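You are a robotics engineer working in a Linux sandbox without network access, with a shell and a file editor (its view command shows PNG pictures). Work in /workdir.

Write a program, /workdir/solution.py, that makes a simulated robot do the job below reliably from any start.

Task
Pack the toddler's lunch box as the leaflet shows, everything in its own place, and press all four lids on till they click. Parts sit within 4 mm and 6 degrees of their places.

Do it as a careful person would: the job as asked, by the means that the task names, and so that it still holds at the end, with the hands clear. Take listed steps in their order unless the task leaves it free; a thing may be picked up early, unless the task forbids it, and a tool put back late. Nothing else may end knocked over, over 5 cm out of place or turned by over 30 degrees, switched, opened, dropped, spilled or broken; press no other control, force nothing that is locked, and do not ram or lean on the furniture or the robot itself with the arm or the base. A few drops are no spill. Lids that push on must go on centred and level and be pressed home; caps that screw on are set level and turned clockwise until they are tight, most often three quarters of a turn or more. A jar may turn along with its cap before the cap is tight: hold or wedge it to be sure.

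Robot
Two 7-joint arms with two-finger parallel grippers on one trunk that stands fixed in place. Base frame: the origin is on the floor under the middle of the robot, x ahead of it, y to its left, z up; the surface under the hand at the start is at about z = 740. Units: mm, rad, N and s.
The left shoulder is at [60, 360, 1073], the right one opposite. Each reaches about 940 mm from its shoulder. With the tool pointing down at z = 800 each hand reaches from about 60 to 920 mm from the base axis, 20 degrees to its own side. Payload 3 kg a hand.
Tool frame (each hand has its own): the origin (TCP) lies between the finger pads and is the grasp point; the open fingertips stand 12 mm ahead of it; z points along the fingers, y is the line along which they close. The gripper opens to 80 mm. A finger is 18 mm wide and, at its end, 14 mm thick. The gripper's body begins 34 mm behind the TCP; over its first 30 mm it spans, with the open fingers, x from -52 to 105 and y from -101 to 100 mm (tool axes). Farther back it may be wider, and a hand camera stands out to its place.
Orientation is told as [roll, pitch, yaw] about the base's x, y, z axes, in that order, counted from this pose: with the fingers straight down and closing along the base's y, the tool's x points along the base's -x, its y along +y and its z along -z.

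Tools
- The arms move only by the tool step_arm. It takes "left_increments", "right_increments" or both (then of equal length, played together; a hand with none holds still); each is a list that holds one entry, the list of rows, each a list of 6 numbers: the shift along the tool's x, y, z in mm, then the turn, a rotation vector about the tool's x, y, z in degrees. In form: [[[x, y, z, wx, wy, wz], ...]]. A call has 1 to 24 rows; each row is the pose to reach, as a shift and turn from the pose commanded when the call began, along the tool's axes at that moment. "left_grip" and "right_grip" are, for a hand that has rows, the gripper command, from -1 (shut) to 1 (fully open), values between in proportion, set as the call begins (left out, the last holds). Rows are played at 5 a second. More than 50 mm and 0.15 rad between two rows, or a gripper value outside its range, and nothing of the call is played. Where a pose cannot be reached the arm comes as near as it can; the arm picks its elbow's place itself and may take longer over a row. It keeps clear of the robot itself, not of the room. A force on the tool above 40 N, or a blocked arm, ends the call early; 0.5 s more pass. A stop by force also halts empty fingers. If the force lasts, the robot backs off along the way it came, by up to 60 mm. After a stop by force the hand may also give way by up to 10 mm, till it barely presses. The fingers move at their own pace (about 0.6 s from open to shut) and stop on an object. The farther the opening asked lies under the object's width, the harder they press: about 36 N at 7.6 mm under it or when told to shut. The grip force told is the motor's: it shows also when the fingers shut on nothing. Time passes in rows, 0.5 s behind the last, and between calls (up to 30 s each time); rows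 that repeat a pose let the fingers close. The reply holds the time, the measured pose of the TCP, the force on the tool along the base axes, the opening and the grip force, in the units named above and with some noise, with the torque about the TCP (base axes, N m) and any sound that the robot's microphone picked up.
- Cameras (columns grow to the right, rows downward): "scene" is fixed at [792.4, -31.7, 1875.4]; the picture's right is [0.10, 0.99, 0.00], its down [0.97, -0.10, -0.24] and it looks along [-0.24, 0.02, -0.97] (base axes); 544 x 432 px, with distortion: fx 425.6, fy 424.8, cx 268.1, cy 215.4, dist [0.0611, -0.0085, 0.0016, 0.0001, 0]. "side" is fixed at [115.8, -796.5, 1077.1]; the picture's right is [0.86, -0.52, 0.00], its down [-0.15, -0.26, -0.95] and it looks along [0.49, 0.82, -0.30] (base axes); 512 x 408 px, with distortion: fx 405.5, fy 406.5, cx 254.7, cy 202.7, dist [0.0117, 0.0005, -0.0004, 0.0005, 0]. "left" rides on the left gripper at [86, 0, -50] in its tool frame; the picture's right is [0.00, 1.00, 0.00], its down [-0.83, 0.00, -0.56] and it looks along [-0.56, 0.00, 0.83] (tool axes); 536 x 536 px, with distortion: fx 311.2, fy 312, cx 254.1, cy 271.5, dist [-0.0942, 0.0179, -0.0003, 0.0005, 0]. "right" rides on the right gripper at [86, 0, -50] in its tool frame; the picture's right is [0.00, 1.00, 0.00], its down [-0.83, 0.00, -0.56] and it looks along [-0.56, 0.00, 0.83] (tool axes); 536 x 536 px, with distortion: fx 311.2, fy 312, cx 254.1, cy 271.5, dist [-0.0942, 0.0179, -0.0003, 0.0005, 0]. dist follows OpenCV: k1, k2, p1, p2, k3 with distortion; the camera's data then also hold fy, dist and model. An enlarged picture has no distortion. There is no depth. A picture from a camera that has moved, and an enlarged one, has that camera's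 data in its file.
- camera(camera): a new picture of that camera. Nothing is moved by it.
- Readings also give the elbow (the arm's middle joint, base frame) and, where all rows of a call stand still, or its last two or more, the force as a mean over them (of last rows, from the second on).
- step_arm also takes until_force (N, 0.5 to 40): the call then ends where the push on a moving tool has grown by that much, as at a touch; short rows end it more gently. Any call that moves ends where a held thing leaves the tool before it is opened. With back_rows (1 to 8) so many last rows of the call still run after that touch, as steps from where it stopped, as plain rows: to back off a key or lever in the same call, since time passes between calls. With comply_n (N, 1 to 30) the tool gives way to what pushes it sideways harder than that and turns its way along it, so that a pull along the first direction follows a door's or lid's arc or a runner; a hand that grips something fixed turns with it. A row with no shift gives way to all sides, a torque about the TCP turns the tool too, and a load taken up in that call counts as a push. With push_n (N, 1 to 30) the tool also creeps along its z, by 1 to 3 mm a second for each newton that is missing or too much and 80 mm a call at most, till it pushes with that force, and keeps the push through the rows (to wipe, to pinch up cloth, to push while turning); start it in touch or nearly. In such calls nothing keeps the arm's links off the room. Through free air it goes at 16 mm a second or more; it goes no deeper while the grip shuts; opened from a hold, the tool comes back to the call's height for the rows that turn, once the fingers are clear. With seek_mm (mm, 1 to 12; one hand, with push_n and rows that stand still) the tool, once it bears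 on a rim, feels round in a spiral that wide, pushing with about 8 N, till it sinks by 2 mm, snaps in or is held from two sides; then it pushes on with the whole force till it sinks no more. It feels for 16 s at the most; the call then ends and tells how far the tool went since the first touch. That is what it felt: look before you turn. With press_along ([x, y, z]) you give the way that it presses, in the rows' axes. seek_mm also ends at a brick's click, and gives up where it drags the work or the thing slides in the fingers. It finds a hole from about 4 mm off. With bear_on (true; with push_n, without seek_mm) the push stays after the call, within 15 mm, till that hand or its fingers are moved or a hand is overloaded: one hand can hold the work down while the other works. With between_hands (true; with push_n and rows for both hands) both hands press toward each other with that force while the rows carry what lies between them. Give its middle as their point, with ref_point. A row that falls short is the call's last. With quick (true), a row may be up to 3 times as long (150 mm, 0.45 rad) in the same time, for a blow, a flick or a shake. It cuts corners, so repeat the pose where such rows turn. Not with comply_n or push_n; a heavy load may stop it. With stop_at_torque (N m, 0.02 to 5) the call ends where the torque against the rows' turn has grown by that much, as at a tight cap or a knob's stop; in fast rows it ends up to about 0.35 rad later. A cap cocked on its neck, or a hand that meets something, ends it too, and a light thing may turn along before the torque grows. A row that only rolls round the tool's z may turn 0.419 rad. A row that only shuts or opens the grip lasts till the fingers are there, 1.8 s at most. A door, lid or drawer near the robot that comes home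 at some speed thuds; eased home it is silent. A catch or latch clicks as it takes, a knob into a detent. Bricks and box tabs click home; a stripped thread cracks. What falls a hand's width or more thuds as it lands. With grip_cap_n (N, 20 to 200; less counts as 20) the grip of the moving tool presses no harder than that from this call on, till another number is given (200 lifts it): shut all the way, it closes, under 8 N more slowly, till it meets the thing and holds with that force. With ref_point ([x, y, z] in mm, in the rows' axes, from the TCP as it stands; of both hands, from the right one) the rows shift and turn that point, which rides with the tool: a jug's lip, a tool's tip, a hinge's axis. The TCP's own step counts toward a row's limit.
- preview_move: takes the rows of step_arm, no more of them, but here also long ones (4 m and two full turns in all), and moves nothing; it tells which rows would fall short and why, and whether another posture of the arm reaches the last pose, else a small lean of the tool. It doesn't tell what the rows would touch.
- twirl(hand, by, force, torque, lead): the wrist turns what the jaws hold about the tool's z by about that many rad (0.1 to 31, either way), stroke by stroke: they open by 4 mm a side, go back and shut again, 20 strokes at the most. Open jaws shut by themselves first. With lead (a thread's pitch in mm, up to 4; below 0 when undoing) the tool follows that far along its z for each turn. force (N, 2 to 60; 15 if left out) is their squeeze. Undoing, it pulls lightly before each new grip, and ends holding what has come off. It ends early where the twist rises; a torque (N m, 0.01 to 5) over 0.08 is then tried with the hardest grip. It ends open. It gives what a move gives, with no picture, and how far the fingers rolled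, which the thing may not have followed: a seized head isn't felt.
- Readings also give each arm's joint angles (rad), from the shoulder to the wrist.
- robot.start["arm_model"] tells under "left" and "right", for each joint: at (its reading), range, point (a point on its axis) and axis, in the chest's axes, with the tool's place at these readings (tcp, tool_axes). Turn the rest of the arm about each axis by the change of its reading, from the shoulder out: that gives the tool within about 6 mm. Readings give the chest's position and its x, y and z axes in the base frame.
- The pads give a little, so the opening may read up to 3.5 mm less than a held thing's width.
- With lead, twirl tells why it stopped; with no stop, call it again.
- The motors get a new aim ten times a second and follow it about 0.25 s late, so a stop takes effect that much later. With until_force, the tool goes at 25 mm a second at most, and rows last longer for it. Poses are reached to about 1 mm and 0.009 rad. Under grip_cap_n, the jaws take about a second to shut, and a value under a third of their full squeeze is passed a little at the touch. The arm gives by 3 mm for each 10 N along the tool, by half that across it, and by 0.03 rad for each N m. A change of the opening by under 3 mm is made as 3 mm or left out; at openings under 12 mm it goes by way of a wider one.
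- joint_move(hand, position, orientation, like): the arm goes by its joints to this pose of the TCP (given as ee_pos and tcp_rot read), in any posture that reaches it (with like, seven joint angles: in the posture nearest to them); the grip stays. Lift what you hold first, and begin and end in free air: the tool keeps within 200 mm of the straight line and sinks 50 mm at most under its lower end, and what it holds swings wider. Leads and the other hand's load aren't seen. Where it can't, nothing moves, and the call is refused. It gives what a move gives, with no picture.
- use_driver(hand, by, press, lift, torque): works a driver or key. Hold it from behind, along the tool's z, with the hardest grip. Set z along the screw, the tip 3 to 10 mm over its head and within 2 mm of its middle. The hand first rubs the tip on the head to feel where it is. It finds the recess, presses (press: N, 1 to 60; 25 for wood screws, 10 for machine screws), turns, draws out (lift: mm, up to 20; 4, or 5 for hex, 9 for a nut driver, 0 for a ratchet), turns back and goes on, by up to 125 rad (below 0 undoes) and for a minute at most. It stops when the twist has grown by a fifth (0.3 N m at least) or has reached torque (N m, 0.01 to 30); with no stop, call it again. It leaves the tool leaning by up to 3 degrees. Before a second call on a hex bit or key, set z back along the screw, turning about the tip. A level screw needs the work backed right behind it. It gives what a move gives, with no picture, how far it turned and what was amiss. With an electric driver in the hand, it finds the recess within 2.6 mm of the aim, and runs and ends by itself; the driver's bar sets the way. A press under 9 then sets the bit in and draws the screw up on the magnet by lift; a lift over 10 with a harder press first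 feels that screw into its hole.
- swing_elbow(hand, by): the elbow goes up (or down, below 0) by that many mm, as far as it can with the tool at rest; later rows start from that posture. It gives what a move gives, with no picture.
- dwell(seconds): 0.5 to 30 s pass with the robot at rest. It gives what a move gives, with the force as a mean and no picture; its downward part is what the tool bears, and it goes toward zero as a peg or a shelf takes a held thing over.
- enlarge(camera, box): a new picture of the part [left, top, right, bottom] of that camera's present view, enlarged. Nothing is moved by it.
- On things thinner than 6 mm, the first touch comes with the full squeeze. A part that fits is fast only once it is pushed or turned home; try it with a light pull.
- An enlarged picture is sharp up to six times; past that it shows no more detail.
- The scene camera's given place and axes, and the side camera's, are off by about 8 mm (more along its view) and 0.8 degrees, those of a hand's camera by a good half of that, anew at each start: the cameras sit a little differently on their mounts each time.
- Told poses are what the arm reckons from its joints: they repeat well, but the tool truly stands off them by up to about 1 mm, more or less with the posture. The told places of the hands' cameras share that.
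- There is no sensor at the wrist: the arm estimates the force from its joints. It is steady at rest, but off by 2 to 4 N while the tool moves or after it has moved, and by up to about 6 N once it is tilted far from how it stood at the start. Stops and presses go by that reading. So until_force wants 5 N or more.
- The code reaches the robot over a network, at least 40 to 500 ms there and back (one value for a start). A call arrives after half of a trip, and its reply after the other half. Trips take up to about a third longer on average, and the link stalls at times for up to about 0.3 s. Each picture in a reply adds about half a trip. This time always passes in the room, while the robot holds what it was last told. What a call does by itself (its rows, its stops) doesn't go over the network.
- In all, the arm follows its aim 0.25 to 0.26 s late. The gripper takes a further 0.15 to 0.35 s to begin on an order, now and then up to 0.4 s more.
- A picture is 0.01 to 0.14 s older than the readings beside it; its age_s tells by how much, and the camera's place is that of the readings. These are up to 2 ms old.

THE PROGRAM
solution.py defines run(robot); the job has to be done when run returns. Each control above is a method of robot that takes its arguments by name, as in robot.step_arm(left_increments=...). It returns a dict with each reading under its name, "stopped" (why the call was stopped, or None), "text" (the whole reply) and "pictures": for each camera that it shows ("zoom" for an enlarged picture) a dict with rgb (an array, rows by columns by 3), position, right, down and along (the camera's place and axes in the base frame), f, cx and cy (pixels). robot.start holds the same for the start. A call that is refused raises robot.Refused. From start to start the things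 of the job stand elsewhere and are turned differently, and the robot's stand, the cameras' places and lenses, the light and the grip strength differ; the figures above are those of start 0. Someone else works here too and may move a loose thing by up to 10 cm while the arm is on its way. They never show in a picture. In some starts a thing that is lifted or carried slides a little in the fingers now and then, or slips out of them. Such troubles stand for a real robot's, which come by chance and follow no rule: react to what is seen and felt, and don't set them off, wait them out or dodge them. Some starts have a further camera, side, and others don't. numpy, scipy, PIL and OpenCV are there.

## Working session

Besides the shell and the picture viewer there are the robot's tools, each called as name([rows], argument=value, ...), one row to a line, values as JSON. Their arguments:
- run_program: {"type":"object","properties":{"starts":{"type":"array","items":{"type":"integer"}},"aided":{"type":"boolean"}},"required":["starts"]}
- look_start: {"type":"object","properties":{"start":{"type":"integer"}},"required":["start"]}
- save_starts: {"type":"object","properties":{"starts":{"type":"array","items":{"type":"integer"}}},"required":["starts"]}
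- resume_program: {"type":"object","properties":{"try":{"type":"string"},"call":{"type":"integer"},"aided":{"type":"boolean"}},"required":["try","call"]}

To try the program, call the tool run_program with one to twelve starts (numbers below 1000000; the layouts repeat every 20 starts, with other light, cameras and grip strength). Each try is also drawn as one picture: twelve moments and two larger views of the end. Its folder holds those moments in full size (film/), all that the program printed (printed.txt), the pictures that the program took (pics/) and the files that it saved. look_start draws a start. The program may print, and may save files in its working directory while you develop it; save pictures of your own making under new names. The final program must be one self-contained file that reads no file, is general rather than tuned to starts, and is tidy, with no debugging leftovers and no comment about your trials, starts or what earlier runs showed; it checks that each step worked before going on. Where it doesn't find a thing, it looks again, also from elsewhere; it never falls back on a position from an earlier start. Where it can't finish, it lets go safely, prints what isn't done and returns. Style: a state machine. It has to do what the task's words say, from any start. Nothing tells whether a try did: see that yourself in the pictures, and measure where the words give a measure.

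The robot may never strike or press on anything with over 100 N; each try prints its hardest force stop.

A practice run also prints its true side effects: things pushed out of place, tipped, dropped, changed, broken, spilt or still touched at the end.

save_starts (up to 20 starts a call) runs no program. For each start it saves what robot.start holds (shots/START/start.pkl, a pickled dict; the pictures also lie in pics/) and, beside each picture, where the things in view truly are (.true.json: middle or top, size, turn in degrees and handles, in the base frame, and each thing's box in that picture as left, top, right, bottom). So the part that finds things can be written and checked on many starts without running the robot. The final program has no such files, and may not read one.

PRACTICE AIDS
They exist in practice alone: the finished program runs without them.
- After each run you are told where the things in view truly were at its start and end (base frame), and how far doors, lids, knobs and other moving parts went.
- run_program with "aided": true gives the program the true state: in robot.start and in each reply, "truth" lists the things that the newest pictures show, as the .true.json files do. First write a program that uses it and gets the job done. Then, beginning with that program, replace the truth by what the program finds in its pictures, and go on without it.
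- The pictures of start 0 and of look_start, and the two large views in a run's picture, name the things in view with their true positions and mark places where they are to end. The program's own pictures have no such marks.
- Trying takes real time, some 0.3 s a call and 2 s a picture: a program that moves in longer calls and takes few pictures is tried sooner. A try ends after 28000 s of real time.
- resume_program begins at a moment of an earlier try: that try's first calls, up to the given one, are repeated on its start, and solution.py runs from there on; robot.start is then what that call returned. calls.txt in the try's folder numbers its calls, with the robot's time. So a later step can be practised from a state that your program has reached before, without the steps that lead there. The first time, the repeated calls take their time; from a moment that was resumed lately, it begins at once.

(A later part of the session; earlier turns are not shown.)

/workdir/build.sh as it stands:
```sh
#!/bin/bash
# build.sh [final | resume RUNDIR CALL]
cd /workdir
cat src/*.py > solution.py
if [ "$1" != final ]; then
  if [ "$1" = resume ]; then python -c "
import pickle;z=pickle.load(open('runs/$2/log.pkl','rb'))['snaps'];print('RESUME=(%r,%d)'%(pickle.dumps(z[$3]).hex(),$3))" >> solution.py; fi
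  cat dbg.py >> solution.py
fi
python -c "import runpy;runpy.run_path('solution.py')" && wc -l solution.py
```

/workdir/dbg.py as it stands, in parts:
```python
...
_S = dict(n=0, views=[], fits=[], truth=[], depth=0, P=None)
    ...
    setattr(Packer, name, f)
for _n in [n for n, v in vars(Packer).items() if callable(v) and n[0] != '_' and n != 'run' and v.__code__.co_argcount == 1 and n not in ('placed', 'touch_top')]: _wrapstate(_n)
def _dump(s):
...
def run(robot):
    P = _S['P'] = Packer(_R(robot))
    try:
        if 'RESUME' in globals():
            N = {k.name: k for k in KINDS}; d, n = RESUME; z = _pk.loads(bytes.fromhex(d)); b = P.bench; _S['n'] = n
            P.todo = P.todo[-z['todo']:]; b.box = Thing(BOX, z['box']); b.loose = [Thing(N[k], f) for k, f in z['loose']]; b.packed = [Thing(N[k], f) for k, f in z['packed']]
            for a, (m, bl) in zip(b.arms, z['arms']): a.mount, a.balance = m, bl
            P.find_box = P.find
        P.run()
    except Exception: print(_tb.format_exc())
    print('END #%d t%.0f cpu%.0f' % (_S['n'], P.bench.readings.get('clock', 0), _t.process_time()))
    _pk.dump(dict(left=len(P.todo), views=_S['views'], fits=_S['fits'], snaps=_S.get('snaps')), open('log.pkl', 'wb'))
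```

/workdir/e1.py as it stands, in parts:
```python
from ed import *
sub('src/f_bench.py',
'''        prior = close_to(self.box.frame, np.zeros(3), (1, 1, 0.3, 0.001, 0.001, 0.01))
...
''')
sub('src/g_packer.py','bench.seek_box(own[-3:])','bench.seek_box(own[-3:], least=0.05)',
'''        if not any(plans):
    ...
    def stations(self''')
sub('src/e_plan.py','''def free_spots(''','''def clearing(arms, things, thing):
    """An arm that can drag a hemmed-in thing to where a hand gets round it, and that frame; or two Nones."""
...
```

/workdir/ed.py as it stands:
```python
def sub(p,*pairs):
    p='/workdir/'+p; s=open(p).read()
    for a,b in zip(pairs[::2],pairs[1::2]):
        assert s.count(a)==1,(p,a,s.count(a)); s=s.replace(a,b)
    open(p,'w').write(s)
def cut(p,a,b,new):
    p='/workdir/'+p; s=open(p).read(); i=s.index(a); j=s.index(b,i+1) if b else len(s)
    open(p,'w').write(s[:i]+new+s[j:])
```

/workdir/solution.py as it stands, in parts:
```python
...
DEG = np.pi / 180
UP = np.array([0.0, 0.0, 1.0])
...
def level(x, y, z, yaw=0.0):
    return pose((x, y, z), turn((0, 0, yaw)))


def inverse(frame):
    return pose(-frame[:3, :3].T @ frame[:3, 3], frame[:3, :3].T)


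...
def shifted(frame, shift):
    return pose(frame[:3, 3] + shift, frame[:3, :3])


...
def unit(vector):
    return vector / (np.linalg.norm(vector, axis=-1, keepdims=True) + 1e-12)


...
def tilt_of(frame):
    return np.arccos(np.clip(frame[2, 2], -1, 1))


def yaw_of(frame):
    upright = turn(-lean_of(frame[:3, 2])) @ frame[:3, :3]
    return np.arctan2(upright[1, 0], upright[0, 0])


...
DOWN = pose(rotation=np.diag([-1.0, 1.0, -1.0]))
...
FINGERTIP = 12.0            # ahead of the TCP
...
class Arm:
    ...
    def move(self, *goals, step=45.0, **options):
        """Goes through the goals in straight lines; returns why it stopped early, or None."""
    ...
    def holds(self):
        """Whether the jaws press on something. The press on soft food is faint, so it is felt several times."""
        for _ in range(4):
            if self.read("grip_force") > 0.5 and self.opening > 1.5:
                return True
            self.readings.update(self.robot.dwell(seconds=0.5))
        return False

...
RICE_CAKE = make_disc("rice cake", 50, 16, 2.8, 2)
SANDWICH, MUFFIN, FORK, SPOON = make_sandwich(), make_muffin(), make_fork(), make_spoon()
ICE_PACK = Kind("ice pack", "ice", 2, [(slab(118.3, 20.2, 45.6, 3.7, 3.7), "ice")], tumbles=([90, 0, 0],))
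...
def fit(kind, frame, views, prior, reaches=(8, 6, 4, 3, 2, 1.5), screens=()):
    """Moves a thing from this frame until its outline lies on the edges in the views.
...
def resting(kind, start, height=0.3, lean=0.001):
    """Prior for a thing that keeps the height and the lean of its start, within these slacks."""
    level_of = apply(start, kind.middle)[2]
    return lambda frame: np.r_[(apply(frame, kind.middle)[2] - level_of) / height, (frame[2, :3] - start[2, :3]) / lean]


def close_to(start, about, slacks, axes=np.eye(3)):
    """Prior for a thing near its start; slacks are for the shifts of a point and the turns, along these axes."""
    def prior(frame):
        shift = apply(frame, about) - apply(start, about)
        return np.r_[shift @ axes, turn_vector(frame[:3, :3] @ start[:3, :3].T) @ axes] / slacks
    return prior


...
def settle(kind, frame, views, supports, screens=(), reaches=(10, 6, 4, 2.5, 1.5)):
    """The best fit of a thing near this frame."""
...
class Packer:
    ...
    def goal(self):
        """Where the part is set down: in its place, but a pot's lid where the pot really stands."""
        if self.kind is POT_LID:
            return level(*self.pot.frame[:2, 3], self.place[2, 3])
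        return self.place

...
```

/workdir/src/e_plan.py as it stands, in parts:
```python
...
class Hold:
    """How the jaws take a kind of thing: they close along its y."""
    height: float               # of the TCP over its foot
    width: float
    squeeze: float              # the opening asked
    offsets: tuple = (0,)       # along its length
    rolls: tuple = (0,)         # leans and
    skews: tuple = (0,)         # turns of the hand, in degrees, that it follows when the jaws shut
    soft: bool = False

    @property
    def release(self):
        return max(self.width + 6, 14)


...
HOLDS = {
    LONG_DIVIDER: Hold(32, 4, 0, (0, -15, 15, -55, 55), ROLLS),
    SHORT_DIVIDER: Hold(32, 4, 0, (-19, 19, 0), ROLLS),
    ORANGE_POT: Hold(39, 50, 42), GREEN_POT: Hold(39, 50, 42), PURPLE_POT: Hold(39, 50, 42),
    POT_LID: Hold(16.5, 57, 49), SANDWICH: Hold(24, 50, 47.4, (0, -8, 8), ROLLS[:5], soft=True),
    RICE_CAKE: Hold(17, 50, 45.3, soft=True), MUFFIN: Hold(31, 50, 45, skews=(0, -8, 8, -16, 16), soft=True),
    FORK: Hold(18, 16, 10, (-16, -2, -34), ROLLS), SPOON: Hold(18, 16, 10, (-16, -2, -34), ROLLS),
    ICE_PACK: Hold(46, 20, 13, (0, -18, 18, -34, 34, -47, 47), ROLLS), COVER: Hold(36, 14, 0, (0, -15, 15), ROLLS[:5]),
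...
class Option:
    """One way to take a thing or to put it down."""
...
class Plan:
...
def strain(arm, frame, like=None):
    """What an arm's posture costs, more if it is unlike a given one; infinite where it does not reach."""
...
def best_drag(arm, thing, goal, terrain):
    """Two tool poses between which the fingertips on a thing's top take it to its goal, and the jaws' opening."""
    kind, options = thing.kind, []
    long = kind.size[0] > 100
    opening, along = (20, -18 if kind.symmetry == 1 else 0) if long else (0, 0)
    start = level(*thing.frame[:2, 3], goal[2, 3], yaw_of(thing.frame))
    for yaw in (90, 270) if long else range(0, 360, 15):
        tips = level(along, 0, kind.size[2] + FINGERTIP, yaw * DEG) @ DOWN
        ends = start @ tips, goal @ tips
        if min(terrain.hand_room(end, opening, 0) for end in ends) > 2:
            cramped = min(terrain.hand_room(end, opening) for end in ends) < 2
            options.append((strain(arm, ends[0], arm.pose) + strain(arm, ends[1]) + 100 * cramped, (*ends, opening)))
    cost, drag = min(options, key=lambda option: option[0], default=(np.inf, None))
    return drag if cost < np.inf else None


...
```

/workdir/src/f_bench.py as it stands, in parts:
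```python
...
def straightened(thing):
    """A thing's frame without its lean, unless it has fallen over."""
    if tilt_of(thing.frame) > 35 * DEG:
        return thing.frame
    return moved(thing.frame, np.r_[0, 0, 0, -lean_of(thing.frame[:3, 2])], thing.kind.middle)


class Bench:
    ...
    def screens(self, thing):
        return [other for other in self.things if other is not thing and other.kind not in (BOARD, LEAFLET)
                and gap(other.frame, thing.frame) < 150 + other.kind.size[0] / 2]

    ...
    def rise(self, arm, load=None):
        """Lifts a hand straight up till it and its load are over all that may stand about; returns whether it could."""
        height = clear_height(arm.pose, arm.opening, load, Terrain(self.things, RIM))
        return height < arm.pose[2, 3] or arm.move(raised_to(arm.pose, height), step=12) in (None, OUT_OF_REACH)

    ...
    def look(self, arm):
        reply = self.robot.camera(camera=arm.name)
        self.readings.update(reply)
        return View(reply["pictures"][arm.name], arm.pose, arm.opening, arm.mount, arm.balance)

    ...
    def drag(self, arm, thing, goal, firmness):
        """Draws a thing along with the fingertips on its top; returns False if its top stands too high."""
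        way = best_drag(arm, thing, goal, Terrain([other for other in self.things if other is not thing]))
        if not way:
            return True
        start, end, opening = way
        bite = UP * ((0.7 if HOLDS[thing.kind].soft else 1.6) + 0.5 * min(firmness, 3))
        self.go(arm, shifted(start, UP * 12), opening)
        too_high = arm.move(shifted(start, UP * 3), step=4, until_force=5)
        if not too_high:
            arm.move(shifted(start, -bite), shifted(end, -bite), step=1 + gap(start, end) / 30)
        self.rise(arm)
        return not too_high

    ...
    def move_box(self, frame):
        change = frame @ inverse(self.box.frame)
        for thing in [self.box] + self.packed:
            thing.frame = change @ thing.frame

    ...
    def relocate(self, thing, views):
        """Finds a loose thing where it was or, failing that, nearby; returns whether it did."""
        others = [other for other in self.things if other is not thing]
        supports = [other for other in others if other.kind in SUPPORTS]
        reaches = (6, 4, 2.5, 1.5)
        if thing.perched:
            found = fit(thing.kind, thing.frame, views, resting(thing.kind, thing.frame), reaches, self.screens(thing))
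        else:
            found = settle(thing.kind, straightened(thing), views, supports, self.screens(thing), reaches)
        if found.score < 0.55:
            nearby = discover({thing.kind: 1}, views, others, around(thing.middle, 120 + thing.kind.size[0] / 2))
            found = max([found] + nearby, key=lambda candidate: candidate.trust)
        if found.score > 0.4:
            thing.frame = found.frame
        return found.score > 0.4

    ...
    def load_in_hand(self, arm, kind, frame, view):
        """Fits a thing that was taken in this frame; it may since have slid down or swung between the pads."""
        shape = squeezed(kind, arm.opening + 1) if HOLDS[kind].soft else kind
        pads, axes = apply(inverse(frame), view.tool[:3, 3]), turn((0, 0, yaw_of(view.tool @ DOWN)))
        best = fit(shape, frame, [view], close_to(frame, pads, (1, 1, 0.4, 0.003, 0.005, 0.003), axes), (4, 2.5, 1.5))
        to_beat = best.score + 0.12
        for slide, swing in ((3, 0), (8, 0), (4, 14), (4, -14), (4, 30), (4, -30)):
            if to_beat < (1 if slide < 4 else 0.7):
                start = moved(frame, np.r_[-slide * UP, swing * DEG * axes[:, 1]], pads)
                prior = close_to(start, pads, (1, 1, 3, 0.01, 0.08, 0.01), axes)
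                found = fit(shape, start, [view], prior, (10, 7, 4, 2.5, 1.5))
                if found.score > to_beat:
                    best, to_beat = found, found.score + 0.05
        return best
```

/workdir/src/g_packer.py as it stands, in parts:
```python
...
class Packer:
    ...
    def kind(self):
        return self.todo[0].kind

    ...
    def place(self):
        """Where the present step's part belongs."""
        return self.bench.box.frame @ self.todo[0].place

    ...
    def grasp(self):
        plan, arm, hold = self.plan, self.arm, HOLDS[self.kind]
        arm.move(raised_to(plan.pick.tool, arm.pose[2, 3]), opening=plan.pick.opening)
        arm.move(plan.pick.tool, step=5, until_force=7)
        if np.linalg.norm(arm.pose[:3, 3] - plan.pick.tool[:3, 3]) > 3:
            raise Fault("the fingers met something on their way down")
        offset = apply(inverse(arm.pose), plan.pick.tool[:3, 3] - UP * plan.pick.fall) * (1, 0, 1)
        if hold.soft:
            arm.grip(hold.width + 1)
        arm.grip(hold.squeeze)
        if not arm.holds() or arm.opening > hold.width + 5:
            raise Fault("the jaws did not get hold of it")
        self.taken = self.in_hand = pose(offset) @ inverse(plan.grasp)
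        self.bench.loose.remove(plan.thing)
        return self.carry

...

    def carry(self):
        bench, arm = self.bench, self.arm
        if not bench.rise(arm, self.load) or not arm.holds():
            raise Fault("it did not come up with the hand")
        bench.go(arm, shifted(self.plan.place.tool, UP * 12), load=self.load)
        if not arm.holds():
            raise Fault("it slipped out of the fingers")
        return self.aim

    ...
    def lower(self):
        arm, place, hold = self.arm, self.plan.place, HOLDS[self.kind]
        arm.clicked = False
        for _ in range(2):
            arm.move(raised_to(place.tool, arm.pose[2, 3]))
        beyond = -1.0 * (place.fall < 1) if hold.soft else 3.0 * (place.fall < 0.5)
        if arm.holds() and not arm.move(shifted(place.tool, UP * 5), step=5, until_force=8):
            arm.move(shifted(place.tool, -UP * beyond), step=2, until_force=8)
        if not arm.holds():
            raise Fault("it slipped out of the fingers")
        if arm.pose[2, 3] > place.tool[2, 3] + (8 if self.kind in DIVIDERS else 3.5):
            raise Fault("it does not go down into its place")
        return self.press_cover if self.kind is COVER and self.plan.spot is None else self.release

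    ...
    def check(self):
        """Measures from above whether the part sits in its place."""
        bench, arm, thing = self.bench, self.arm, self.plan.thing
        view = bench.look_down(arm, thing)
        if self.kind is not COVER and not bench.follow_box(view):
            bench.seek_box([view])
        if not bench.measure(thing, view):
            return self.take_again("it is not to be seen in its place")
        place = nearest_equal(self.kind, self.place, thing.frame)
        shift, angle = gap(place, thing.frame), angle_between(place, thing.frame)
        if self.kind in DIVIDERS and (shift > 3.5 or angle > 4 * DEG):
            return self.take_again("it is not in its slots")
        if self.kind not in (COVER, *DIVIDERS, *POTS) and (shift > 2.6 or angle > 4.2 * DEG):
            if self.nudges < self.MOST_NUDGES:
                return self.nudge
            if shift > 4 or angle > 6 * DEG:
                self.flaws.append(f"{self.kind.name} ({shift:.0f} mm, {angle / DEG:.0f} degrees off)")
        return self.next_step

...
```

```bash
cd /workdir; cat > e3.py <<'EOF'
from ed import *
sub('src/f_bench.py','''        change = frame @ inverse(self.box.frame)
        for thing in [self.box] + self.packed:
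''','''        change, self.box.frame = frame @ inverse(self.box.frame), frame
        for thing in self.packed:
''',
'''            found = settle(thing.kind, straightened(thing), views, supports, self.screens(thing), reaches)
''','''            found = settle(thing.kind, straightened(thing), views, supports, self.screens(thing), reaches)
        if 3 * DEG < tilt_of(thing.frame) < 35 * DEG:
            prior = resting(thing.kind, thing.frame, 2.0, 0.1)
            leaning = fit(thing.kind, thing.frame, views, prior, reaches, self.screens(thing))
            found = leaning if leaning.score > found.score + 0.03 else found
''',
'''        best = fit(shape, frame, [view], close_to(frame, pads, (1, 1, 0.4, 0.003, 0.005, 0.003), axes), (4, 2.5, 1.5))
''','''        roll = 0.03 if HOLDS[kind].soft or kind is ICE_PACK else 0.003
        best = fit(shape, frame, [view], close_to(frame, pads, (1, 1, 0.4, roll, 0.005, 0.003), axes), (4, 2.5, 1.5))
''','(1, 1, 3, 0.01, 0.08, 0.01)','(1, 1, 3, max(roll, 0.01), 0.08, 0.01)',
'((0.7 if HOLDS[thing.kind].soft else 1.6) + 0.5 * min(firmness, 3))','(HOLDS[thing.kind].bite + 0.5 * min(firmness, 3))')
sub('src/e_plan.py','''    soft: bool = False
''','''    soft: bool = False
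    bite: float = 1.6           # how deep the fingertips are set on its top to drag it
''','ROLLS[:5], soft=True),','ROLLS[:5], soft=True, bite=0.7),',
'''    RICE_CAKE: Hold(17, 50, 45.3, soft=True), MUFFIN: Hold(31, 50, 45, skews=(0, -8, 8, -16, 16), soft=True),
''','''    RICE_CAKE: Hold(17, 50, 45.3, soft=True, bite=2.0),
    MUFFIN: Hold(31, 50, 45, skews=(0, -8, 8, -16, 16), soft=True, bite=3.0),
''',
'''    for yaw in (90, 270) if long else range(0, 360, 15):
        tips = level(along, 0, kind.size[2] + FINGERTIP, yaw * DEG) @ DOWN
''','''    for yaw, aside in product((90, 270), (0, -4, 4)) if long else product(range(0, 360, 15), (0,)):
        tips = level(along, aside, kind.size[2] + FINGERTIP, yaw * DEG) @ DOWN
''','''            options.append((strain(arm, ends[0], arm.pose) + strain(arm, ends[1]) + 100 * cramped, (*ends, opening)))
''','''            cost = strain(arm, ends[0], arm.pose) + strain(arm, ends[1]) + 100 * cramped + abs(aside)
            options.append((cost, (*ends, opening)))
''')
sub('src/g_packer.py','''        if not arm.holds() or arm.opening > hold.width + 5:
''','''        if not (hold.soft or arm.holds()) or arm.opening > hold.width + 5:
''','''    def carry(self):
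        bench, arm = self.bench, self.arm
        if not bench.rise(arm, self.load) or not arm.holds():
''','''    def holding(self):
        """Whether the part is in the jaws: as they feel, or, for soft food that hardly presses back, as it looks."""
        bench, arm = self.bench, self.arm
        return arm.holds() or HOLDS[self.kind].soft and bench.load_in_hand(
            arm, self.kind, arm.pose @ self.taken, bench.look(arm)).score > 0.55

    def carry(self):
        bench, arm = self.bench, self.arm
        if not bench.rise(arm, self.load) or not self.holding():
''','''load=self.load)
        if not arm.holds():
''','''load=self.load)
        if not self.holding():
''','if arm.holds() and not arm.move(shifted(place.tool, UP * 5)','if self.holding() and not arm.move(shifted(place.tool, UP * 5)',
'''until_force=8)
        if not arm.holds():
''','''until_force=8)
        if not self.holding():
''','''        if not arm.holds():
            self.landed_near''','''        if not self.holding():
            self.landed_near''','(shift > 2.6 or angle > 4.2 * DEG)','(shift > 2.2 + 0.2 * self.nudges or angle > 4.2 * DEG)')
sub('dbg.py',"n not in ('placed', 'touch_top')","n not in ('placed', 'touch_top', 'holding')",
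"            P.find_box = P.find\n","            P.find_box = P.find\n            if 'HOOK' in globals(): exec(HOOK)\n")
EOF
python e3.py; ./build.sh resume 023_start60 271; cat >> solution.py <<'EOF'
HOOK='''
t=[t for t in b.loose if t.kind is MUFFIN][0]; b.loose.remove(t); b.packed.append(t); t.frame=P.goal; t.perched=True
P.plan=Plan(0,b.arms[0],t,None,Option(0,None,60),None); P.find_box=P.check; P.todo=P.todo[:1]; _S['n']=289
'''
EOF
sed -n 287,291p runs/023_start60/calls.txt
```

```text
1912 solution.py
287 625.5 s step_arm
288 627.2 s step_arm
289 629.2 s step_arm
290 632.4 s step_arm
291 633.0 s camera
```

resume_program(try="023_start60", call=289, aided=true)

```text
start 60: the program ran to its end; ended at 680 s after 22 calls; force stops 0; side effects: none; picture: runs/024_start60/film.png
truly, at the start (base frame, mm): lunch box middle [645.0, 50.0, 768.0], turned -90.0 degrees; long divider middle [792.0, 332.0, 764.0], turned -90.0 degrees; short divider middle [720.0, 332.0, 764.0], turned -90.0 degrees; short divider middle [756.0, 332.0, 764.0], turned -90.0 degrees; purple snack pot middle [623.0, -436.0, 759.0], turned -27.0 degrees; green snack pot middle [502.0, -125.0, 759.0], turned -134.0 degrees; orange snack pot middle [596.0, -131.0, 759.0], turned 84.0 degrees; sandwich square middle [634.0, 326.0, 761.0], turned 79.0 degrees; rice cake middle [474.0, 323.0, 748.0], turned 3.0 degrees; sandwich square middle [820.0, 151.0, 751.0], turned -89.0 degrees; rice cake middle [937.0, 374.0, 748.0], turned -171.0 degrees; mini muffin middle [637.0, 507.0, 765.0], turned 100.0 degrees; ice pack middle [828.0, 42.0, 763.0], turned 57.0 degrees; chunky spoon middle [485.0, 190.0, 748.0], turned -11.0 degrees; chunky fork middle [498.0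, 59.0, 748.0], turned 54.0 degrees; snack pot lid middle [518.0, -432.0, 745.0], turned -78.0 degrees
truly, at the end (base frame, mm): lunch box middle [649.0, 50.0, 768.0], turned -90.0 degrees; long divider middle [631.0, 64.0, 762.0], turned -90.0 degrees; short divider middle [631.0, 30.0, 762.0], turned 0.0 degrees; short divider middle [631.0, 99.0, 762.0], turned 0.0 degrees; purple snack pot middle [665.0, 135.0, 763.0], turned 33.0 degrees; green snack pot middle [664.0, 65.0, 763.0], turned -129.0 degrees; orange snack pot middle [664.0, -3.0, 763.0], turned 84.0 degrees; sandwich square middle [634.0, 326.0, 761.0], turned 79.0 degrees; rice cake middle [474.0, 323.0, 748.0], turned 3.0 degrees; sandwich square middle [820.0, 151.0, 751.0], turned -89.0 degrees; rice cake middle [937.0, 374.0, 748.0], turned -171.0 degrees; mini muffin middle [598.0, 63.0, 764.0], turned 160.0 degrees; ice pack middle [828.0, 42.0, 763.0], turned 57.0 degrees; chunky spoon middle [485.0, 190.0, 748.0], turned -11.0 degrees; chunky fork middle [498.0, 59.0, 748.0], turned 54.0 degrees; snack pot lid middle [665.0, 65.0, 782.0], turned -24.0 degrees
```

```bash
cd /workdir; grep -v follow runs/024_start60/dbg.txt | cut -c1-160
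```

```text
    measure muffin v291 s0.62 n83 d[ 1.2 -3.5 -0.1] a0.1 err[-0.9  0.8  0.6] y0.0 t0/0
    CHECK off[ 1.2 -3.5 -0.1] TRUE-err[-1.5  3.5  0.7] y0.0 t0/0
  NUDGE check
    measure muffin v297 s0.65 n83 d[-0.2  0.1 -0.1] a0.1 err[-1.   0.7  0.5] y0.0 t0/0
    CHECK off[ 1.1 -3.4 -0.3] TRUE-err[-1.5  3.5  0.7] y0.0 t0/0
  NUDGE check
    measure muffin v303 s0.64 n83 d[ 0.1  0.9 -0.1] a0.2 err[-0.8  0.8  0.4] y0.0 t0/0
    CHECK off[ 1.2 -2.5 -0.4] TRUE-err[-1.5  2.5  0.7] y0.0 t0/0
  NUDGE check
    measure muffin v309 s0.65 n83 d[-0.3  0.8 -0.1] a0.1 err[-0.   0.6  0.2] y0.0 t0/0
    CHECK off[ 0.8 -1.7 -0.5] TRUE-err[-0.5  1.5  0.7] y0.0 t0/0
FIND  #309 t673 cpu1 j3 0.9 0.2
     #311 unwind
The lunch box is packed and shut.
END #311 t680 cpu1
```

```bash
cd /workdir; cat > e4.py <<'EOF'
from ed import *
sub('src/e_plan.py','soft=True, bite=3.0)','soft=True, bite=4.0)',
'''    opening, along = (20, -18 if kind.symmetry == 1 else 0) if long else (0, 0)
    start = level(*thing.frame[:2, 3], goal[2, 3], yaw_of(thing.frame))
''','''    opening, along = 20 if long else 26 if kind is MUFFIN else 0, -18 if kind.symmetry == 1 else 0
    start = level(*thing.frame[:2, 3], goal[2, 3], yaw_of(thing.frame))
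    heading = unit(goal[:3, 3] - start[:3, 3])
''','''            cost = strain(arm, ends[0], arm.pose) + strain(arm, ends[1]) + 100 * cramped + abs(aside)
''','''            rocking = 150 * abs(ends[0][:3, 0] @ heading) * (kind is MUFFIN)    # unless a finger is on either side
            cost = strain(arm, ends[0], arm.pose) + strain(arm, ends[1]) + 100 * cramped + abs(aside) + rocking
''')
EOF
python e4.py; tail -4 solution.py > hook.txt; ./build.sh resume 023_start60 271; cat hook.txt >> solution.py
```

```text
1914 solution.py
```

resume_program(try="023_start60", call=289, aided=true)

```text
start 60: the program ran to its end; ended at 659 s after 10 calls; force stops 0; side effects: none; picture: runs/025_start60/film.png
truly, at the start (base frame, mm): lunch box middle [645.0, 50.0, 768.0], turned -90.0 degrees; long divider middle [792.0, 332.0, 764.0], turned -90.0 degrees; short divider middle [720.0, 332.0, 764.0], turned -90.0 degrees; short divider middle [756.0, 332.0, 764.0], turned -90.0 degrees; purple snack pot middle [623.0, -436.0, 759.0], turned -27.0 degrees; green snack pot middle [502.0, -125.0, 759.0], turned -134.0 degrees; orange snack pot middle [596.0, -131.0, 759.0], turned 84.0 degrees; sandwich square middle [634.0, 326.0, 761.0], turned 79.0 degrees; rice cake middle [474.0, 323.0, 748.0], turned 3.0 degrees; sandwich square middle [820.0, 151.0, 751.0], turned -89.0 degrees; rice cake middle [937.0, 374.0, 748.0], turned -171.0 degrees; mini muffin middle [637.0, 507.0, 765.0], turned 100.0 degrees; ice pack middle [828.0, 42.0, 763.0], turned 57.0 degrees; chunky spoon middle [485.0, 190.0, 748.0], turned -11.0 degrees; chunky fork middle [498.0, 59.0, 748.0], turned 54.0 degrees; snack pot lid middle [518.0, -432.0, 745.0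], turned -78.0 degrees
truly, at the end (base frame, mm): lunch box middle [649.0, 50.0, 768.0], turned -90.0 degrees; long divider middle [631.0, 64.0, 762.0], turned -90.0 degrees; short divider middle [631.0, 30.0, 762.0], turned 0.0 degrees; short divider middle [631.0, 99.0, 762.0], turned 0.0 degrees; purple snack pot middle [664.0, 135.0, 763.0], turned 33.0 degrees; green snack pot middle [664.0, 65.0, 763.0], turned -129.0 degrees; orange snack pot middle [664.0, -3.0, 763.0], turned 84.0 degrees; sandwich square middle [634.0, 326.0, 761.0], turned 79.0 degrees; rice cake middle [474.0, 323.0, 748.0], turned 3.0 degrees; sandwich square middle [820.0, 151.0, 751.0], turned -89.0 degrees; rice cake middle [937.0, 374.0, 748.0], turned -171.0 degrees; mini muffin middle [598.0, 63.0, 764.0], turned 160.0 degrees; ice pack middle [828.0, 42.0, 763.0], turned 57.0 degrees; chunky spoon middle [485.0, 190.0, 748.0], turned -11.0 degrees; chunky fork middle [498.0, 59.0, 748.0], turned 54.0 degrees; snack pot lid middle [664.0, 65.0, 782.0], turned -24.0 degrees
```

```bash
cd /workdir; grep -v follow runs/025_start60/dbg.txt | cut -c1-160
```

```text
    measure muffin v291 s0.61 n83 d[ 1.2 -3.5 -0.1] a0.1 err[-1.   0.7  0.6] y0.0 t0/0
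    CHECK off[ 1.2 -3.5 -0.1] TRUE-err[-1.5  3.5  0.7] y0.0 t0/0
  NUDGE check
    measure muffin v297 s0.70 n83 d[-0.5  2.1 -0.2] a0.2 err[-0.2  0.5  0.5] y0.0 t0/0
    CHECK off[ 0.7 -1.4 -0.3] TRUE-err[-0.5  1.5  0.7] y0.0 t0/0
FIND  #297 t647 cpu1 j3 1.0 0.2
     #299 unwind
The lunch box is packed and shut.
END #299 t659 cpu1
```

```bash
cd /workdir; ./build.sh
```

```text
1913 solution.py
```

run_program(starts=[62,70,73,74,76,77,81,85], aided=true)

```text
start 62: the program ran to its end; ended at 778 s after 449 calls; force stops 0; side effects: none; picture: runs/026_start62/film.png
truly, at the start (base frame, mm): lunch box middle [709.0, -116.0, 768.0], turned -83.0 degrees; long divider middle [796.0, 190.0, 764.0], turned -90.0 degrees; short divider middle [724.0, 190.0, 764.0], turned -90.0 degrees; short divider middle [760.0, 190.0, 764.0], turned -90.0 degrees; purple snack pot middle [581.0, -411.0, 759.0], turned 105.0 degrees; green snack pot middle [559.0, -571.0, 759.0], turned -133.0 degrees; orange snack pot middle [592.0, -299.0, 759.0], turned -82.0 degrees; sandwich square middle [632.0, 90.0, 759.0], turned 160.0 degrees; rice cake middle [437.0, 232.0, 748.0], turned -138.0 degrees; sandwich square middle [657.0, 365.0, 757.0], turned -98.0 degrees; rice cake middle [873.0, 170.0, 748.0], turned -147.0 degrees; mini muffin middle [530.0, 170.0, 770.0], turned -127.0 degrees; ice pack middle [782.0, 63.0, 763.0], turned 179.0 degrees; chunky spoon middle [527.0, -114.0, 748.0], turned 139.0 degrees; chunky fork middle [507.0, -206.0, 748.0], turned 16.0 degrees; snack pot lid middle [496.0, -288.0, 745.0], turned 75.0 degrees
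truly, at the end (base frame, mm): lunch box middle [717.0, -116.0, 768.0], turned -84.0 degrees; long divider middle [698.0, -103.0, 762.0], turned -84.0 degrees; short divider middle [694.0, -69.0, 762.0], turned 6.0 degrees; short divider middle [701.0, -138.0, 762.0], turned 6.0 degrees; purple snack pot middle [725.0, -30.0, 763.0], turned 141.0 degrees; green snack pot middle [732.0, -100.0, 763.0], turned -81.0 degrees; orange snack pot middle [739.0, -168.0, 763.0], turned -59.0 degrees; sandwich square middle [656.0, -39.0, 777.0], turned -173.0 degrees; rice cake middle [671.0, -176.0, 752.0], turned -27.0 degrees; sandwich square middle [656.0, -38.0, 755.0], turned -83.0 degrees; rice cake middle [674.0, -177.0, 768.0], turned -96.0 degrees; mini muffin middle [664.0, -107.0, 764.0], turned -91.0 degrees; ice pack middle [711.0, -219.0, 767.0], turned -173.0 degrees; chunky spoon middle [777.0, -49.0, 752.0], turned -84.0 degrees; chunky fork middle [789.0, -166.0, 752.0], turned -84.0 degrees; snack pot lid middle [725.0, -30.0, 781.0], turned 91.0 degrees

start 70: the program ran to its end; ended at 952 s after 524 calls; force stops 0; side effects: none; picture: runs/026_start70/film.png
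truly, at the start (base frame, mm): lunch box middle [695.0, -100.0, 768.0], turned -90.0 degrees; long divider middle [845.0, 200.0, 764.0], turned -84.0 degrees; short divider middle [773.0, 193.0, 764.0], turned -84.0 degrees; short divider middle [809.0, 196.0, 764.0], turned -84.0 degrees; purple snack pot middle [559.0, -361.0, 759.0], turned -166.0 degrees; green snack pot middle [653.0, -383.0, 759.0], turned 29.0 degrees; orange snack pot middle [572.0, -456.0, 759.0], turned 105.0 degrees; sandwich square middle [873.0, 17.0, 751.0], turned 150.0 degrees; rice cake middle [622.0, 298.0, 758.0], turned 162.0 degrees; sandwich square middle [665.0, 416.0, 751.0], turned 3.0 degrees; rice cake middle [625.0, 125.0, 758.0], turned 107.0 degrees; mini muffin middle [865.0, 365.0, 760.0], turned -106.0 degrees; ice pack middle [871.0, -142.0, 763.0], turned -83.0 degrees; chunky spoon middle [541.0, -37.0, 748.0], turned 83.0 degrees; chunky fork middle [546.0, -176.0, 748.0], turned -96.0 degrees; snack pot lid middle [540.0, -274.0, 745.0], turned -88.0 degrees
truly, at the end (base frame, mm): lunch box middle [698.0, -101.0, 768.0], turned -90.0 degrees; long divider middle [680.0, -86.0, 762.0], turned -90.0 degrees; short divider middle [679.0, -121.0, 762.0], turned 0.0 degrees; short divider middle [680.0, -51.0, 762.0], turned 0.0 degrees; purple snack pot middle [714.0, -16.0, 763.0], turned -136.0 degrees; green snack pot middle [714.0, -86.0, 763.0], turned 59.0 degrees; orange snack pot middle [715.0, -155.0, 763.0], turned 135.0 degrees; sandwich square middle [873.0, 17.0, 751.0], turned 150.0 degrees; rice cake middle [646.0, -154.0, 768.0], turned 43.0 degrees; sandwich square middle [646.0, -17.0, 755.0], turned -90.0 degrees; rice cake middle [648.0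, -155.0, 752.0], turned 40.0 degrees; mini muffin middle [647.0, -88.0, 764.0], turned -92.0 degrees; ice pack middle [871.0, -142.0, 763.0], turned -83.0 degrees; chunky spoon middle [541.0, -37.0, 748.0], turned 83.0 degrees; chunky fork middle [546.0, -176.0, 748.0], turned -96.0 degrees; snack pot lid middle [714.0, -86.0, 781.0], turned -72.0 degrees

start 73: the program ran to its end; ended at 303 s after 160 calls; force stops 0; side effects: none; picture: runs/026_start73/film.png
truly, at the start (base frame, mm): lunch box middle [652.0, -42.0, 768.0], turned 96.0 degrees; long divider middle [796.0, 240.0, 764.0], turned -90.0 degrees; short divider middle [724.0, 240.0, 764.0], turned -90.0 degrees; short divider middle [760.0, 240.0, 764.0], turned -90.0 degrees; purple snack pot middle [649.0, -536.0, 759.0], turned -51.0 degrees; green snack pot middle [633.0, -436.0, 759.0], turned -86.0 degrees; orange snack pot middle [593.0, -220.0, 759.0], turned -71.0 degrees; sandwich square middle [464.0, 144.0, 751.0], turned 123.0 degrees; rice cake middle [474.0, 271.0, 748.0], turned -57.0 degrees; sandwich square middle [575.0, 365.0, 759.0], turned 22.0 degrees; rice cake middle [667.0, 466.0, 748.0], turned -82.0 degrees; mini muffin middle [866.0, 205.0, 760.0], turned 31.0 degrees; ice pack middle [851.0, 9.0, 763.0], turned 88.0 degrees; chunky spoon middle [495.0, -2.0, 748.0], turned -94.0 degrees; chunky fork middle [486.0, -129.0, 748.0], turned -146.0 degrees; snack pot lid middle [589.0, -320.0, 745.0], turned 0.0 degrees
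truly, at the end (base frame, mm): lunch box middle [652.0, -43.0, 768.0], turned 96.0 degrees; long divider middle [799.0, 239.0, 764.0], turned -89.0 degrees; short divider middle [726.0, 239.0, 764.0], turned -89.0 degrees; short divider middle [762.0, 240.0, 764.0], turned -89.0 degrees; purple snack pot middle [649.0, -536.0, 759.0], turned -51.0 degrees; green snack pot middle [633.0, -436.0, 759.0], turned -86.0 degrees; orange snack pot middle [593.0, -220.0, 759.0], turned -71.0 degrees; sandwich square middle [464.0, 144.0, 751.0], turned 123.0 degrees; rice cake middle [474.0, 271.0, 748.0], turned -57.0 degrees; sandwich square middle [575.0, 365.0, 759.0], turned 22.0 degrees; rice cake middle [667.0, 466.0, 748.0], turned -82.0 degrees; mini muffin middle [866.0, 205.0, 760.0], turned 31.0 degrees; ice pack middle [851.0, 9.0, 763.0], turned 88.0 degrees; chunky spoon middle [495.0, -2.0, 748.0], turned -94.0 degrees; chunky fork middle [486.0, -129.0, 748.0], turned -146.0 degrees; snack pot lid middle [589.0, -320.0, 745.0], turned 0.0 degrees

start 74: the program ran to its end; ended at 770 s after 410 calls; force stops 0; side effects: none; picture: runs/026_start74/film.png
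truly, at the start (base frame, mm): lunch box middle [695.0, 0.0, 768.0], turned -90.0 degrees; long divider middle [880.0, 234.0, 764.0], turned -95.0 degrees; short divider middle [808.0, 240.0, 764.0], turned -95.0 degrees; short divider middle [844.0, 237.0, 764.0], turned -95.0 degrees; purple snack pot middle [582.0, -520.0, 759.0], turned -142.0 degrees; green snack pot middle [680.0, -402.0, 759.0], turned 15.0 degrees; orange snack pot middle [880.0, -108.0, 759.0], turned -176.0 degrees; sandwich square middle [830.0, 442.0, 751.0], turned 31.0 degrees; rice cake middle [633.0, 194.0, 758.0], turned 57.0 degrees; sandwich square middle [585.0, 381.0, 761.0], turned -93.0 degrees; rice cake middle [535.0, 201.0, 753.0], turned 176.0 degrees; mini muffin middle [510.0, 295.0, 760.0], turned 73.0 degrees; ice pack middle [859.0, 40.0, 763.0], turned 27.0 degrees; chunky spoon middle [551.0, 87.0, 748.0], turned 90.0 degrees; chunky fork middle [567.0, -63.0, 748.0], turned -110.0 degrees; snack pot lid middle [590.0, -178.0, 745.0], turned -71.0 degrees
truly, at the end (base frame, mm): lunch box middle [699.0, 0.0, 768.0], turned -90.0 degrees; long divider middle [681.0, 15.0, 762.0], turned -90.0 degrees; short divider middle [682.0, -20.0, 762.0], turned 0.0 degrees; short divider middle [682.0, 49.0, 762.0], turned 0.0 degrees; purple snack pot middle [716.0, 84.0, 763.0], turned -96.0 degrees; green snack pot middle [716.0, 16.0, 763.0], turned 46.0 degrees; orange snack pot middle [716.0, -53.0, 763.0], turned -131.0 degrees; sandwich square middle [648.0, 83.0, 755.0], turned 1.0 degrees; rice cake middle [648.0, -55.0, 752.0], turned 101.0 degrees; sandwich square middle [647.0, 83.0, 777.0], turned -180.0 degrees; rice cake middle [648.0, -55.0, 768.0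], turned 161.0 degrees; mini muffin middle [647.0, 15.0, 764.0], turned 103.0 degrees; ice pack middle [682.0, -103.0, 767.0], turned 0.0 degrees; chunky spoon middle [766.0, 59.0, 752.0], turned -90.0 degrees; chunky fork middle [767.0, -58.0, 752.0], turned -91.0 degrees; snack pot lid middle [716.0, 16.0, 781.0], turned -56.0 degrees

start 76: the program ran to its end; ended at 747 s after 411 calls; force stops 0; side effects: none; picture: runs/026_start76/film.png
truly, at the start (base frame, mm): lunch box middle [645.0, 6.0, 768.0], turned -88.0 degrees; long divider middle [786.0, 261.0, 764.0], turned -96.0 degrees; short divider middle [715.0, 269.0, 764.0], turned -96.0 degrees; short divider middle [750.0, 265.0, 764.0], turned -96.0 degrees; purple snack pot middle [596.0, -305.0, 759.0], turned -102.0 degrees; green snack pot middle [580.0, -506.0, 759.0], turned 153.0 degrees; orange snack pot middle [589.0, -166.0, 759.0], turned 63.0 degrees; sandwich square middle [637.0, 284.0, 761.0], turned 116.0 degrees; rice cake middle [540.0, 310.0, 758.0], turned -12.0 degrees; sandwich square middle [581.0, 397.0, 761.0], turned -88.0 degrees; rice cake middle [437.0, 282.0, 748.0], turned -52.0 degrees; mini muffin middle [529.0, 202.0, 770.0], turned 17.0 degrees; ice pack middle [785.0, -6.0, 763.0], turned -92.0 degrees; chunky spoon middle [487.0, 116.0, 748.0], turned -167.0 degrees; chunky fork middle [488.0, 21.0, 748.0], turned 122.0 degrees; snack pot lid middle [483.0, -106.0, 745.0], turned -97.0 degrees
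truly, at the end (base frame, mm): lunch box middle [650.0, 9.0, 768.0], turned -88.0 degrees; long divider middle [631.0, 23.0, 762.0], turned -88.0 degrees; short divider middle [633.0, -11.0, 762.0], turned 2.0 degrees; short divider middle [629.0, 58.0, 762.0], turned 2.0 degrees; purple snack pot middle [663.0, 95.0, 763.0], turned -70.0 degrees; green snack pot middle [664.0, 25.0, 763.0], turned -159.0 degrees; orange snack pot middle [666.0, -45.0, 763.0], turned 80.0 degrees; sandwich square middle [594.0, 91.0, 755.0], turned 93.0 degrees; rice cake middle [601.0, -48.0, 752.0], turned 34.0 degrees; sandwich square middle [595.0, 91.0, 777.0], turned -178.0 degrees; rice cake middle [600.0, -47.0, 768.0], turned -19.0 degrees; mini muffin middle [598.0, 21.0, 764.0], turned 63.0 degrees; ice pack middle [636.0, -96.0, 767.0], turned -178.0 degrees; chunky spoon middle [713.0, 71.0, 752.0], turned -88.0 degrees; chunky fork middle [719.0, -48.0, 752.0], turned -88.0 degrees; snack pot lid middle [663.0, 95.0, 781.0], turned -68.0 degrees

start 77: the program ran to its end; ended at 1094 s after 502 calls; force stops 0; side effects: none; picture: runs/026_start77/film.png
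truly, at the start (base frame, mm): lunch box middle [595.0, -50.0, 768.0], turned -90.0 degrees; long divider middle [754.0, 266.0, 764.0], turned -82.0 degrees; short divider middle [683.0, 256.0, 764.0], turned -82.0 degrees; short divider middle [718.0, 261.0, 764.0], turned -82.0 degrees; purple snack pot middle [535.0, -345.0, 759.0], turned -110.0 degrees; green snack pot middle [526.0, -443.0, 759.0], turned 45.0 degrees; orange snack pot middle [549.0, -248.0, 759.0], turned -76.0 degrees; sandwich square middle [743.0, 425.0, 751.0], turned 68.0 degrees; rice cake middle [475.0, 239.0, 758.0], turned -70.0 degrees; sandwich square middle [476.0, 406.0, 758.0], turned -15.0 degrees; rice cake middle [459.0, 141.0, 754.0], turned 1.0 degrees; mini muffin middle [583.0, 156.0, 770.0], turned 105.0 degrees; ice pack middle [761.0, 80.0, 763.0], turned -149.0 degrees; chunky spoon middle [436.0, 29.0, 748.0], turned -100.0 degrees; chunky fork middle [437.0, -72.0, 748.0], turned 172.0 degrees; snack pot lid middle [450.0, -184.0, 745.0], turned -68.0 degrees
truly, at the end (base frame, mm): lunch box middle [597.0, -49.0, 768.0], turned -90.0 degrees; long divider middle [579.0, -34.0, 762.0], turned -90.0 degrees; short divider middle [579.0, -69.0, 762.0], turned 0.0 degrees; short divider middle [579.0, 0.0, 762.0], turned 0.0 degrees; purple snack pot middle [613.0, 35.0, 763.0], turned -68.0 degrees; green snack pot middle [612.0, -34.0, 763.0], turned 90.0 degrees; orange snack pot middle [613.0, -102.0, 763.0], turned -61.0 degrees; sandwich square middle [545.0, 35.0, 755.0], turned 0.0 degrees; rice cake middle [546.0, -103.0, 752.0], turned -40.0 degrees; sandwich square middle [545.0, 36.0, 777.0], turned 0.0 degrees; rice cake middle [546.0, -104.0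, 768.0], turned 172.0 degrees; mini muffin middle [545.0, -34.0, 764.0], turned 135.0 degrees; ice pack middle [579.0, -152.0, 767.0], turned 0.0 degrees; chunky spoon middle [664.0, 10.0, 752.0], turned -90.0 degrees; chunky fork middle [663.0, -107.0, 752.0], turned -90.0 degrees; snack pot lid middle [613.0, -102.0, 782.0], turned -53.0 degrees

start 81: the program ran to its end; ended at 886 s after 453 calls; force stops 0; side effects: none; picture: runs/026_start81/film.png
truly, at the start (base frame, mm): lunch box middle [695.0, -50.0, 768.0], turned -90.0 degrees; long divider middle [867.0, 199.0, 764.0], turned -106.0 degrees; short divider middle [798.0, 219.0, 764.0], turned -106.0 degrees; short divider middle [832.0, 209.0, 764.0], turned -106.0 degrees; purple snack pot middle [539.0, -540.0, 759.0], turned -179.0 degrees; green snack pot middle [835.0, -196.0, 759.0], turned 104.0 degrees; orange snack pot middle [663.0, -268.0, 759.0], turned 121.0 degrees; sandwich square middle [712.0, 427.0, 751.0], turned 60.0 degrees; rice cake middle [565.0, 125.0, 758.0], turned 150.0 degrees; sandwich square middle [589.0, 379.0, 758.0], turned -144.0 degrees; rice cake middle [578.0, 242.0, 758.0], turned -120.0 degrees; mini muffin middle [655.0, 239.0, 770.0], turned -88.0 degrees; ice pack middle [855.0, 24.0, 763.0], turned 176.0 degrees; chunky spoon middle [538.0, 13.0, 748.0], turned 91.0 degrees; chunky fork middle [543.0, -129.0, 748.0], turned 132.0 degrees; snack pot lid middle [546.0, -259.0, 745.0], turned -91.0 degrees
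truly, at the end (base frame, mm): lunch box middle [708.0, -49.0, 768.0], turned -90.0 degrees; long divider middle [690.0, -34.0, 762.0], turned -90.0 degrees; short divider middle [689.0, -69.0, 762.0], turned 0.0 degrees; short divider middle [690.0, 0.0, 762.0], turned 0.0 degrees; purple snack pot middle [722.0, 35.0, 763.0], turned -133.0 degrees; green snack pot middle [723.0, -34.0, 763.0], turned 149.0 degrees; orange snack pot middle [723.0, -103.0, 763.0], turned 121.0 degrees; sandwich square middle [656.0, 33.0, 755.0], turned 0.0 degrees; rice cake middle [656.0, -104.0, 768.0], turned 75.0 degrees; sandwich square middle [656.0, 35.0, 777.0], turned 180.0 degrees; rice cake middle [656.0, -104.0, 752.0], turned -76.0 degrees; mini muffin middle [656.0, -34.0, 764.0], turned -59.0 degrees; ice pack middle [689.0, -151.0, 767.0], turned 180.0 degrees; chunky spoon middle [774.0, 8.0, 752.0], turned -91.0 degrees; chunky fork middle [773.0, -109.0, 752.0], turned -90.0 degrees; snack pot lid middle [723.0, -34.0, 782.0], turned -76.0 degrees

start 85: the program ran to its end; ended at 833 s after 406 calls; force stops 0; side effects: none; picture: runs/026_start85/film.png
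truly, at the start (base frame, mm): lunch box middle [645.0, 0.0, 768.0], turned -90.0 degrees; long divider middle [802.0, 223.0, 764.0], turned -87.0 degrees; short divider middle [730.0, 220.0, 764.0], turned -87.0 degrees; short divider middle [766.0, 221.0, 764.0], turned -87.0 degrees; purple snack pot middle [639.0, -207.0, 759.0], turned -45.0 degrees; green snack pot middle [570.0, -376.0, 759.0], turned -4.0 degrees; orange snack pot middle [560.0, -285.0, 759.0], turned -171.0 degrees; sandwich square middle [866.0, 372.0, 751.0], turned -168.0 degrees; rice cake middle [629.0, 423.0, 753.0], turned -22.0 degrees; sandwich square middle [469.0, 189.0, 751.0], turned -28.0 degrees; rice cake middle [476.0, 313.0, 748.0], turned -77.0 degrees; mini muffin middle [598.0, 520.0, 760.0], turned -150.0 degrees; ice pack middle [816.0, -33.0, 763.0], turned -142.0 degrees; chunky spoon middle [484.0, 64.0, 748.0], turned -111.0 degrees; chunky fork middle [491.0, -49.0, 748.0], turned -142.0 degrees; snack pot lid middle [553.0, -179.0, 745.0], turned 166.0 degrees
truly, at the end (base frame, mm): lunch box middle [650.0, 4.0, 768.0], turned -90.0 degrees; long divider middle [632.0, 19.0, 762.0], turned -90.0 degrees; short divider middle [632.0, -16.0, 762.0], turned 0.0 degrees; short divider middle [632.0, 53.0, 762.0], turned 0.0 degrees; purple snack pot middle [666.0, 87.0, 763.0], turned -29.0 degrees; green snack pot middle [666.0, 18.0, 763.0], turned 27.0 degrees; orange snack pot middle [667.0, -49.0, 763.0], turned -156.0 degrees; sandwich square middle [598.0, 88.0, 777.0], turned -180.0 degrees; rice cake middle [599.0, -51.0, 768.0], turned 33.0 degrees; sandwich square middle [598.0, 87.0, 755.0], turned -90.0 degrees; rice cake middle [597.0, -50.0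, 752.0], turned -77.0 degrees; mini muffin middle [599.0, 19.0, 764.0], turned -119.0 degrees; ice pack middle [633.0, -99.0, 767.0], turned -180.0 degrees; chunky spoon middle [714.0, 63.0, 752.0], turned -90.0 degrees; chunky fork middle [716.0, -55.0, 752.0], turned -90.0 degrees; snack pot lid middle [666.0, 18.0, 782.0], turned -180.0 degrees
```

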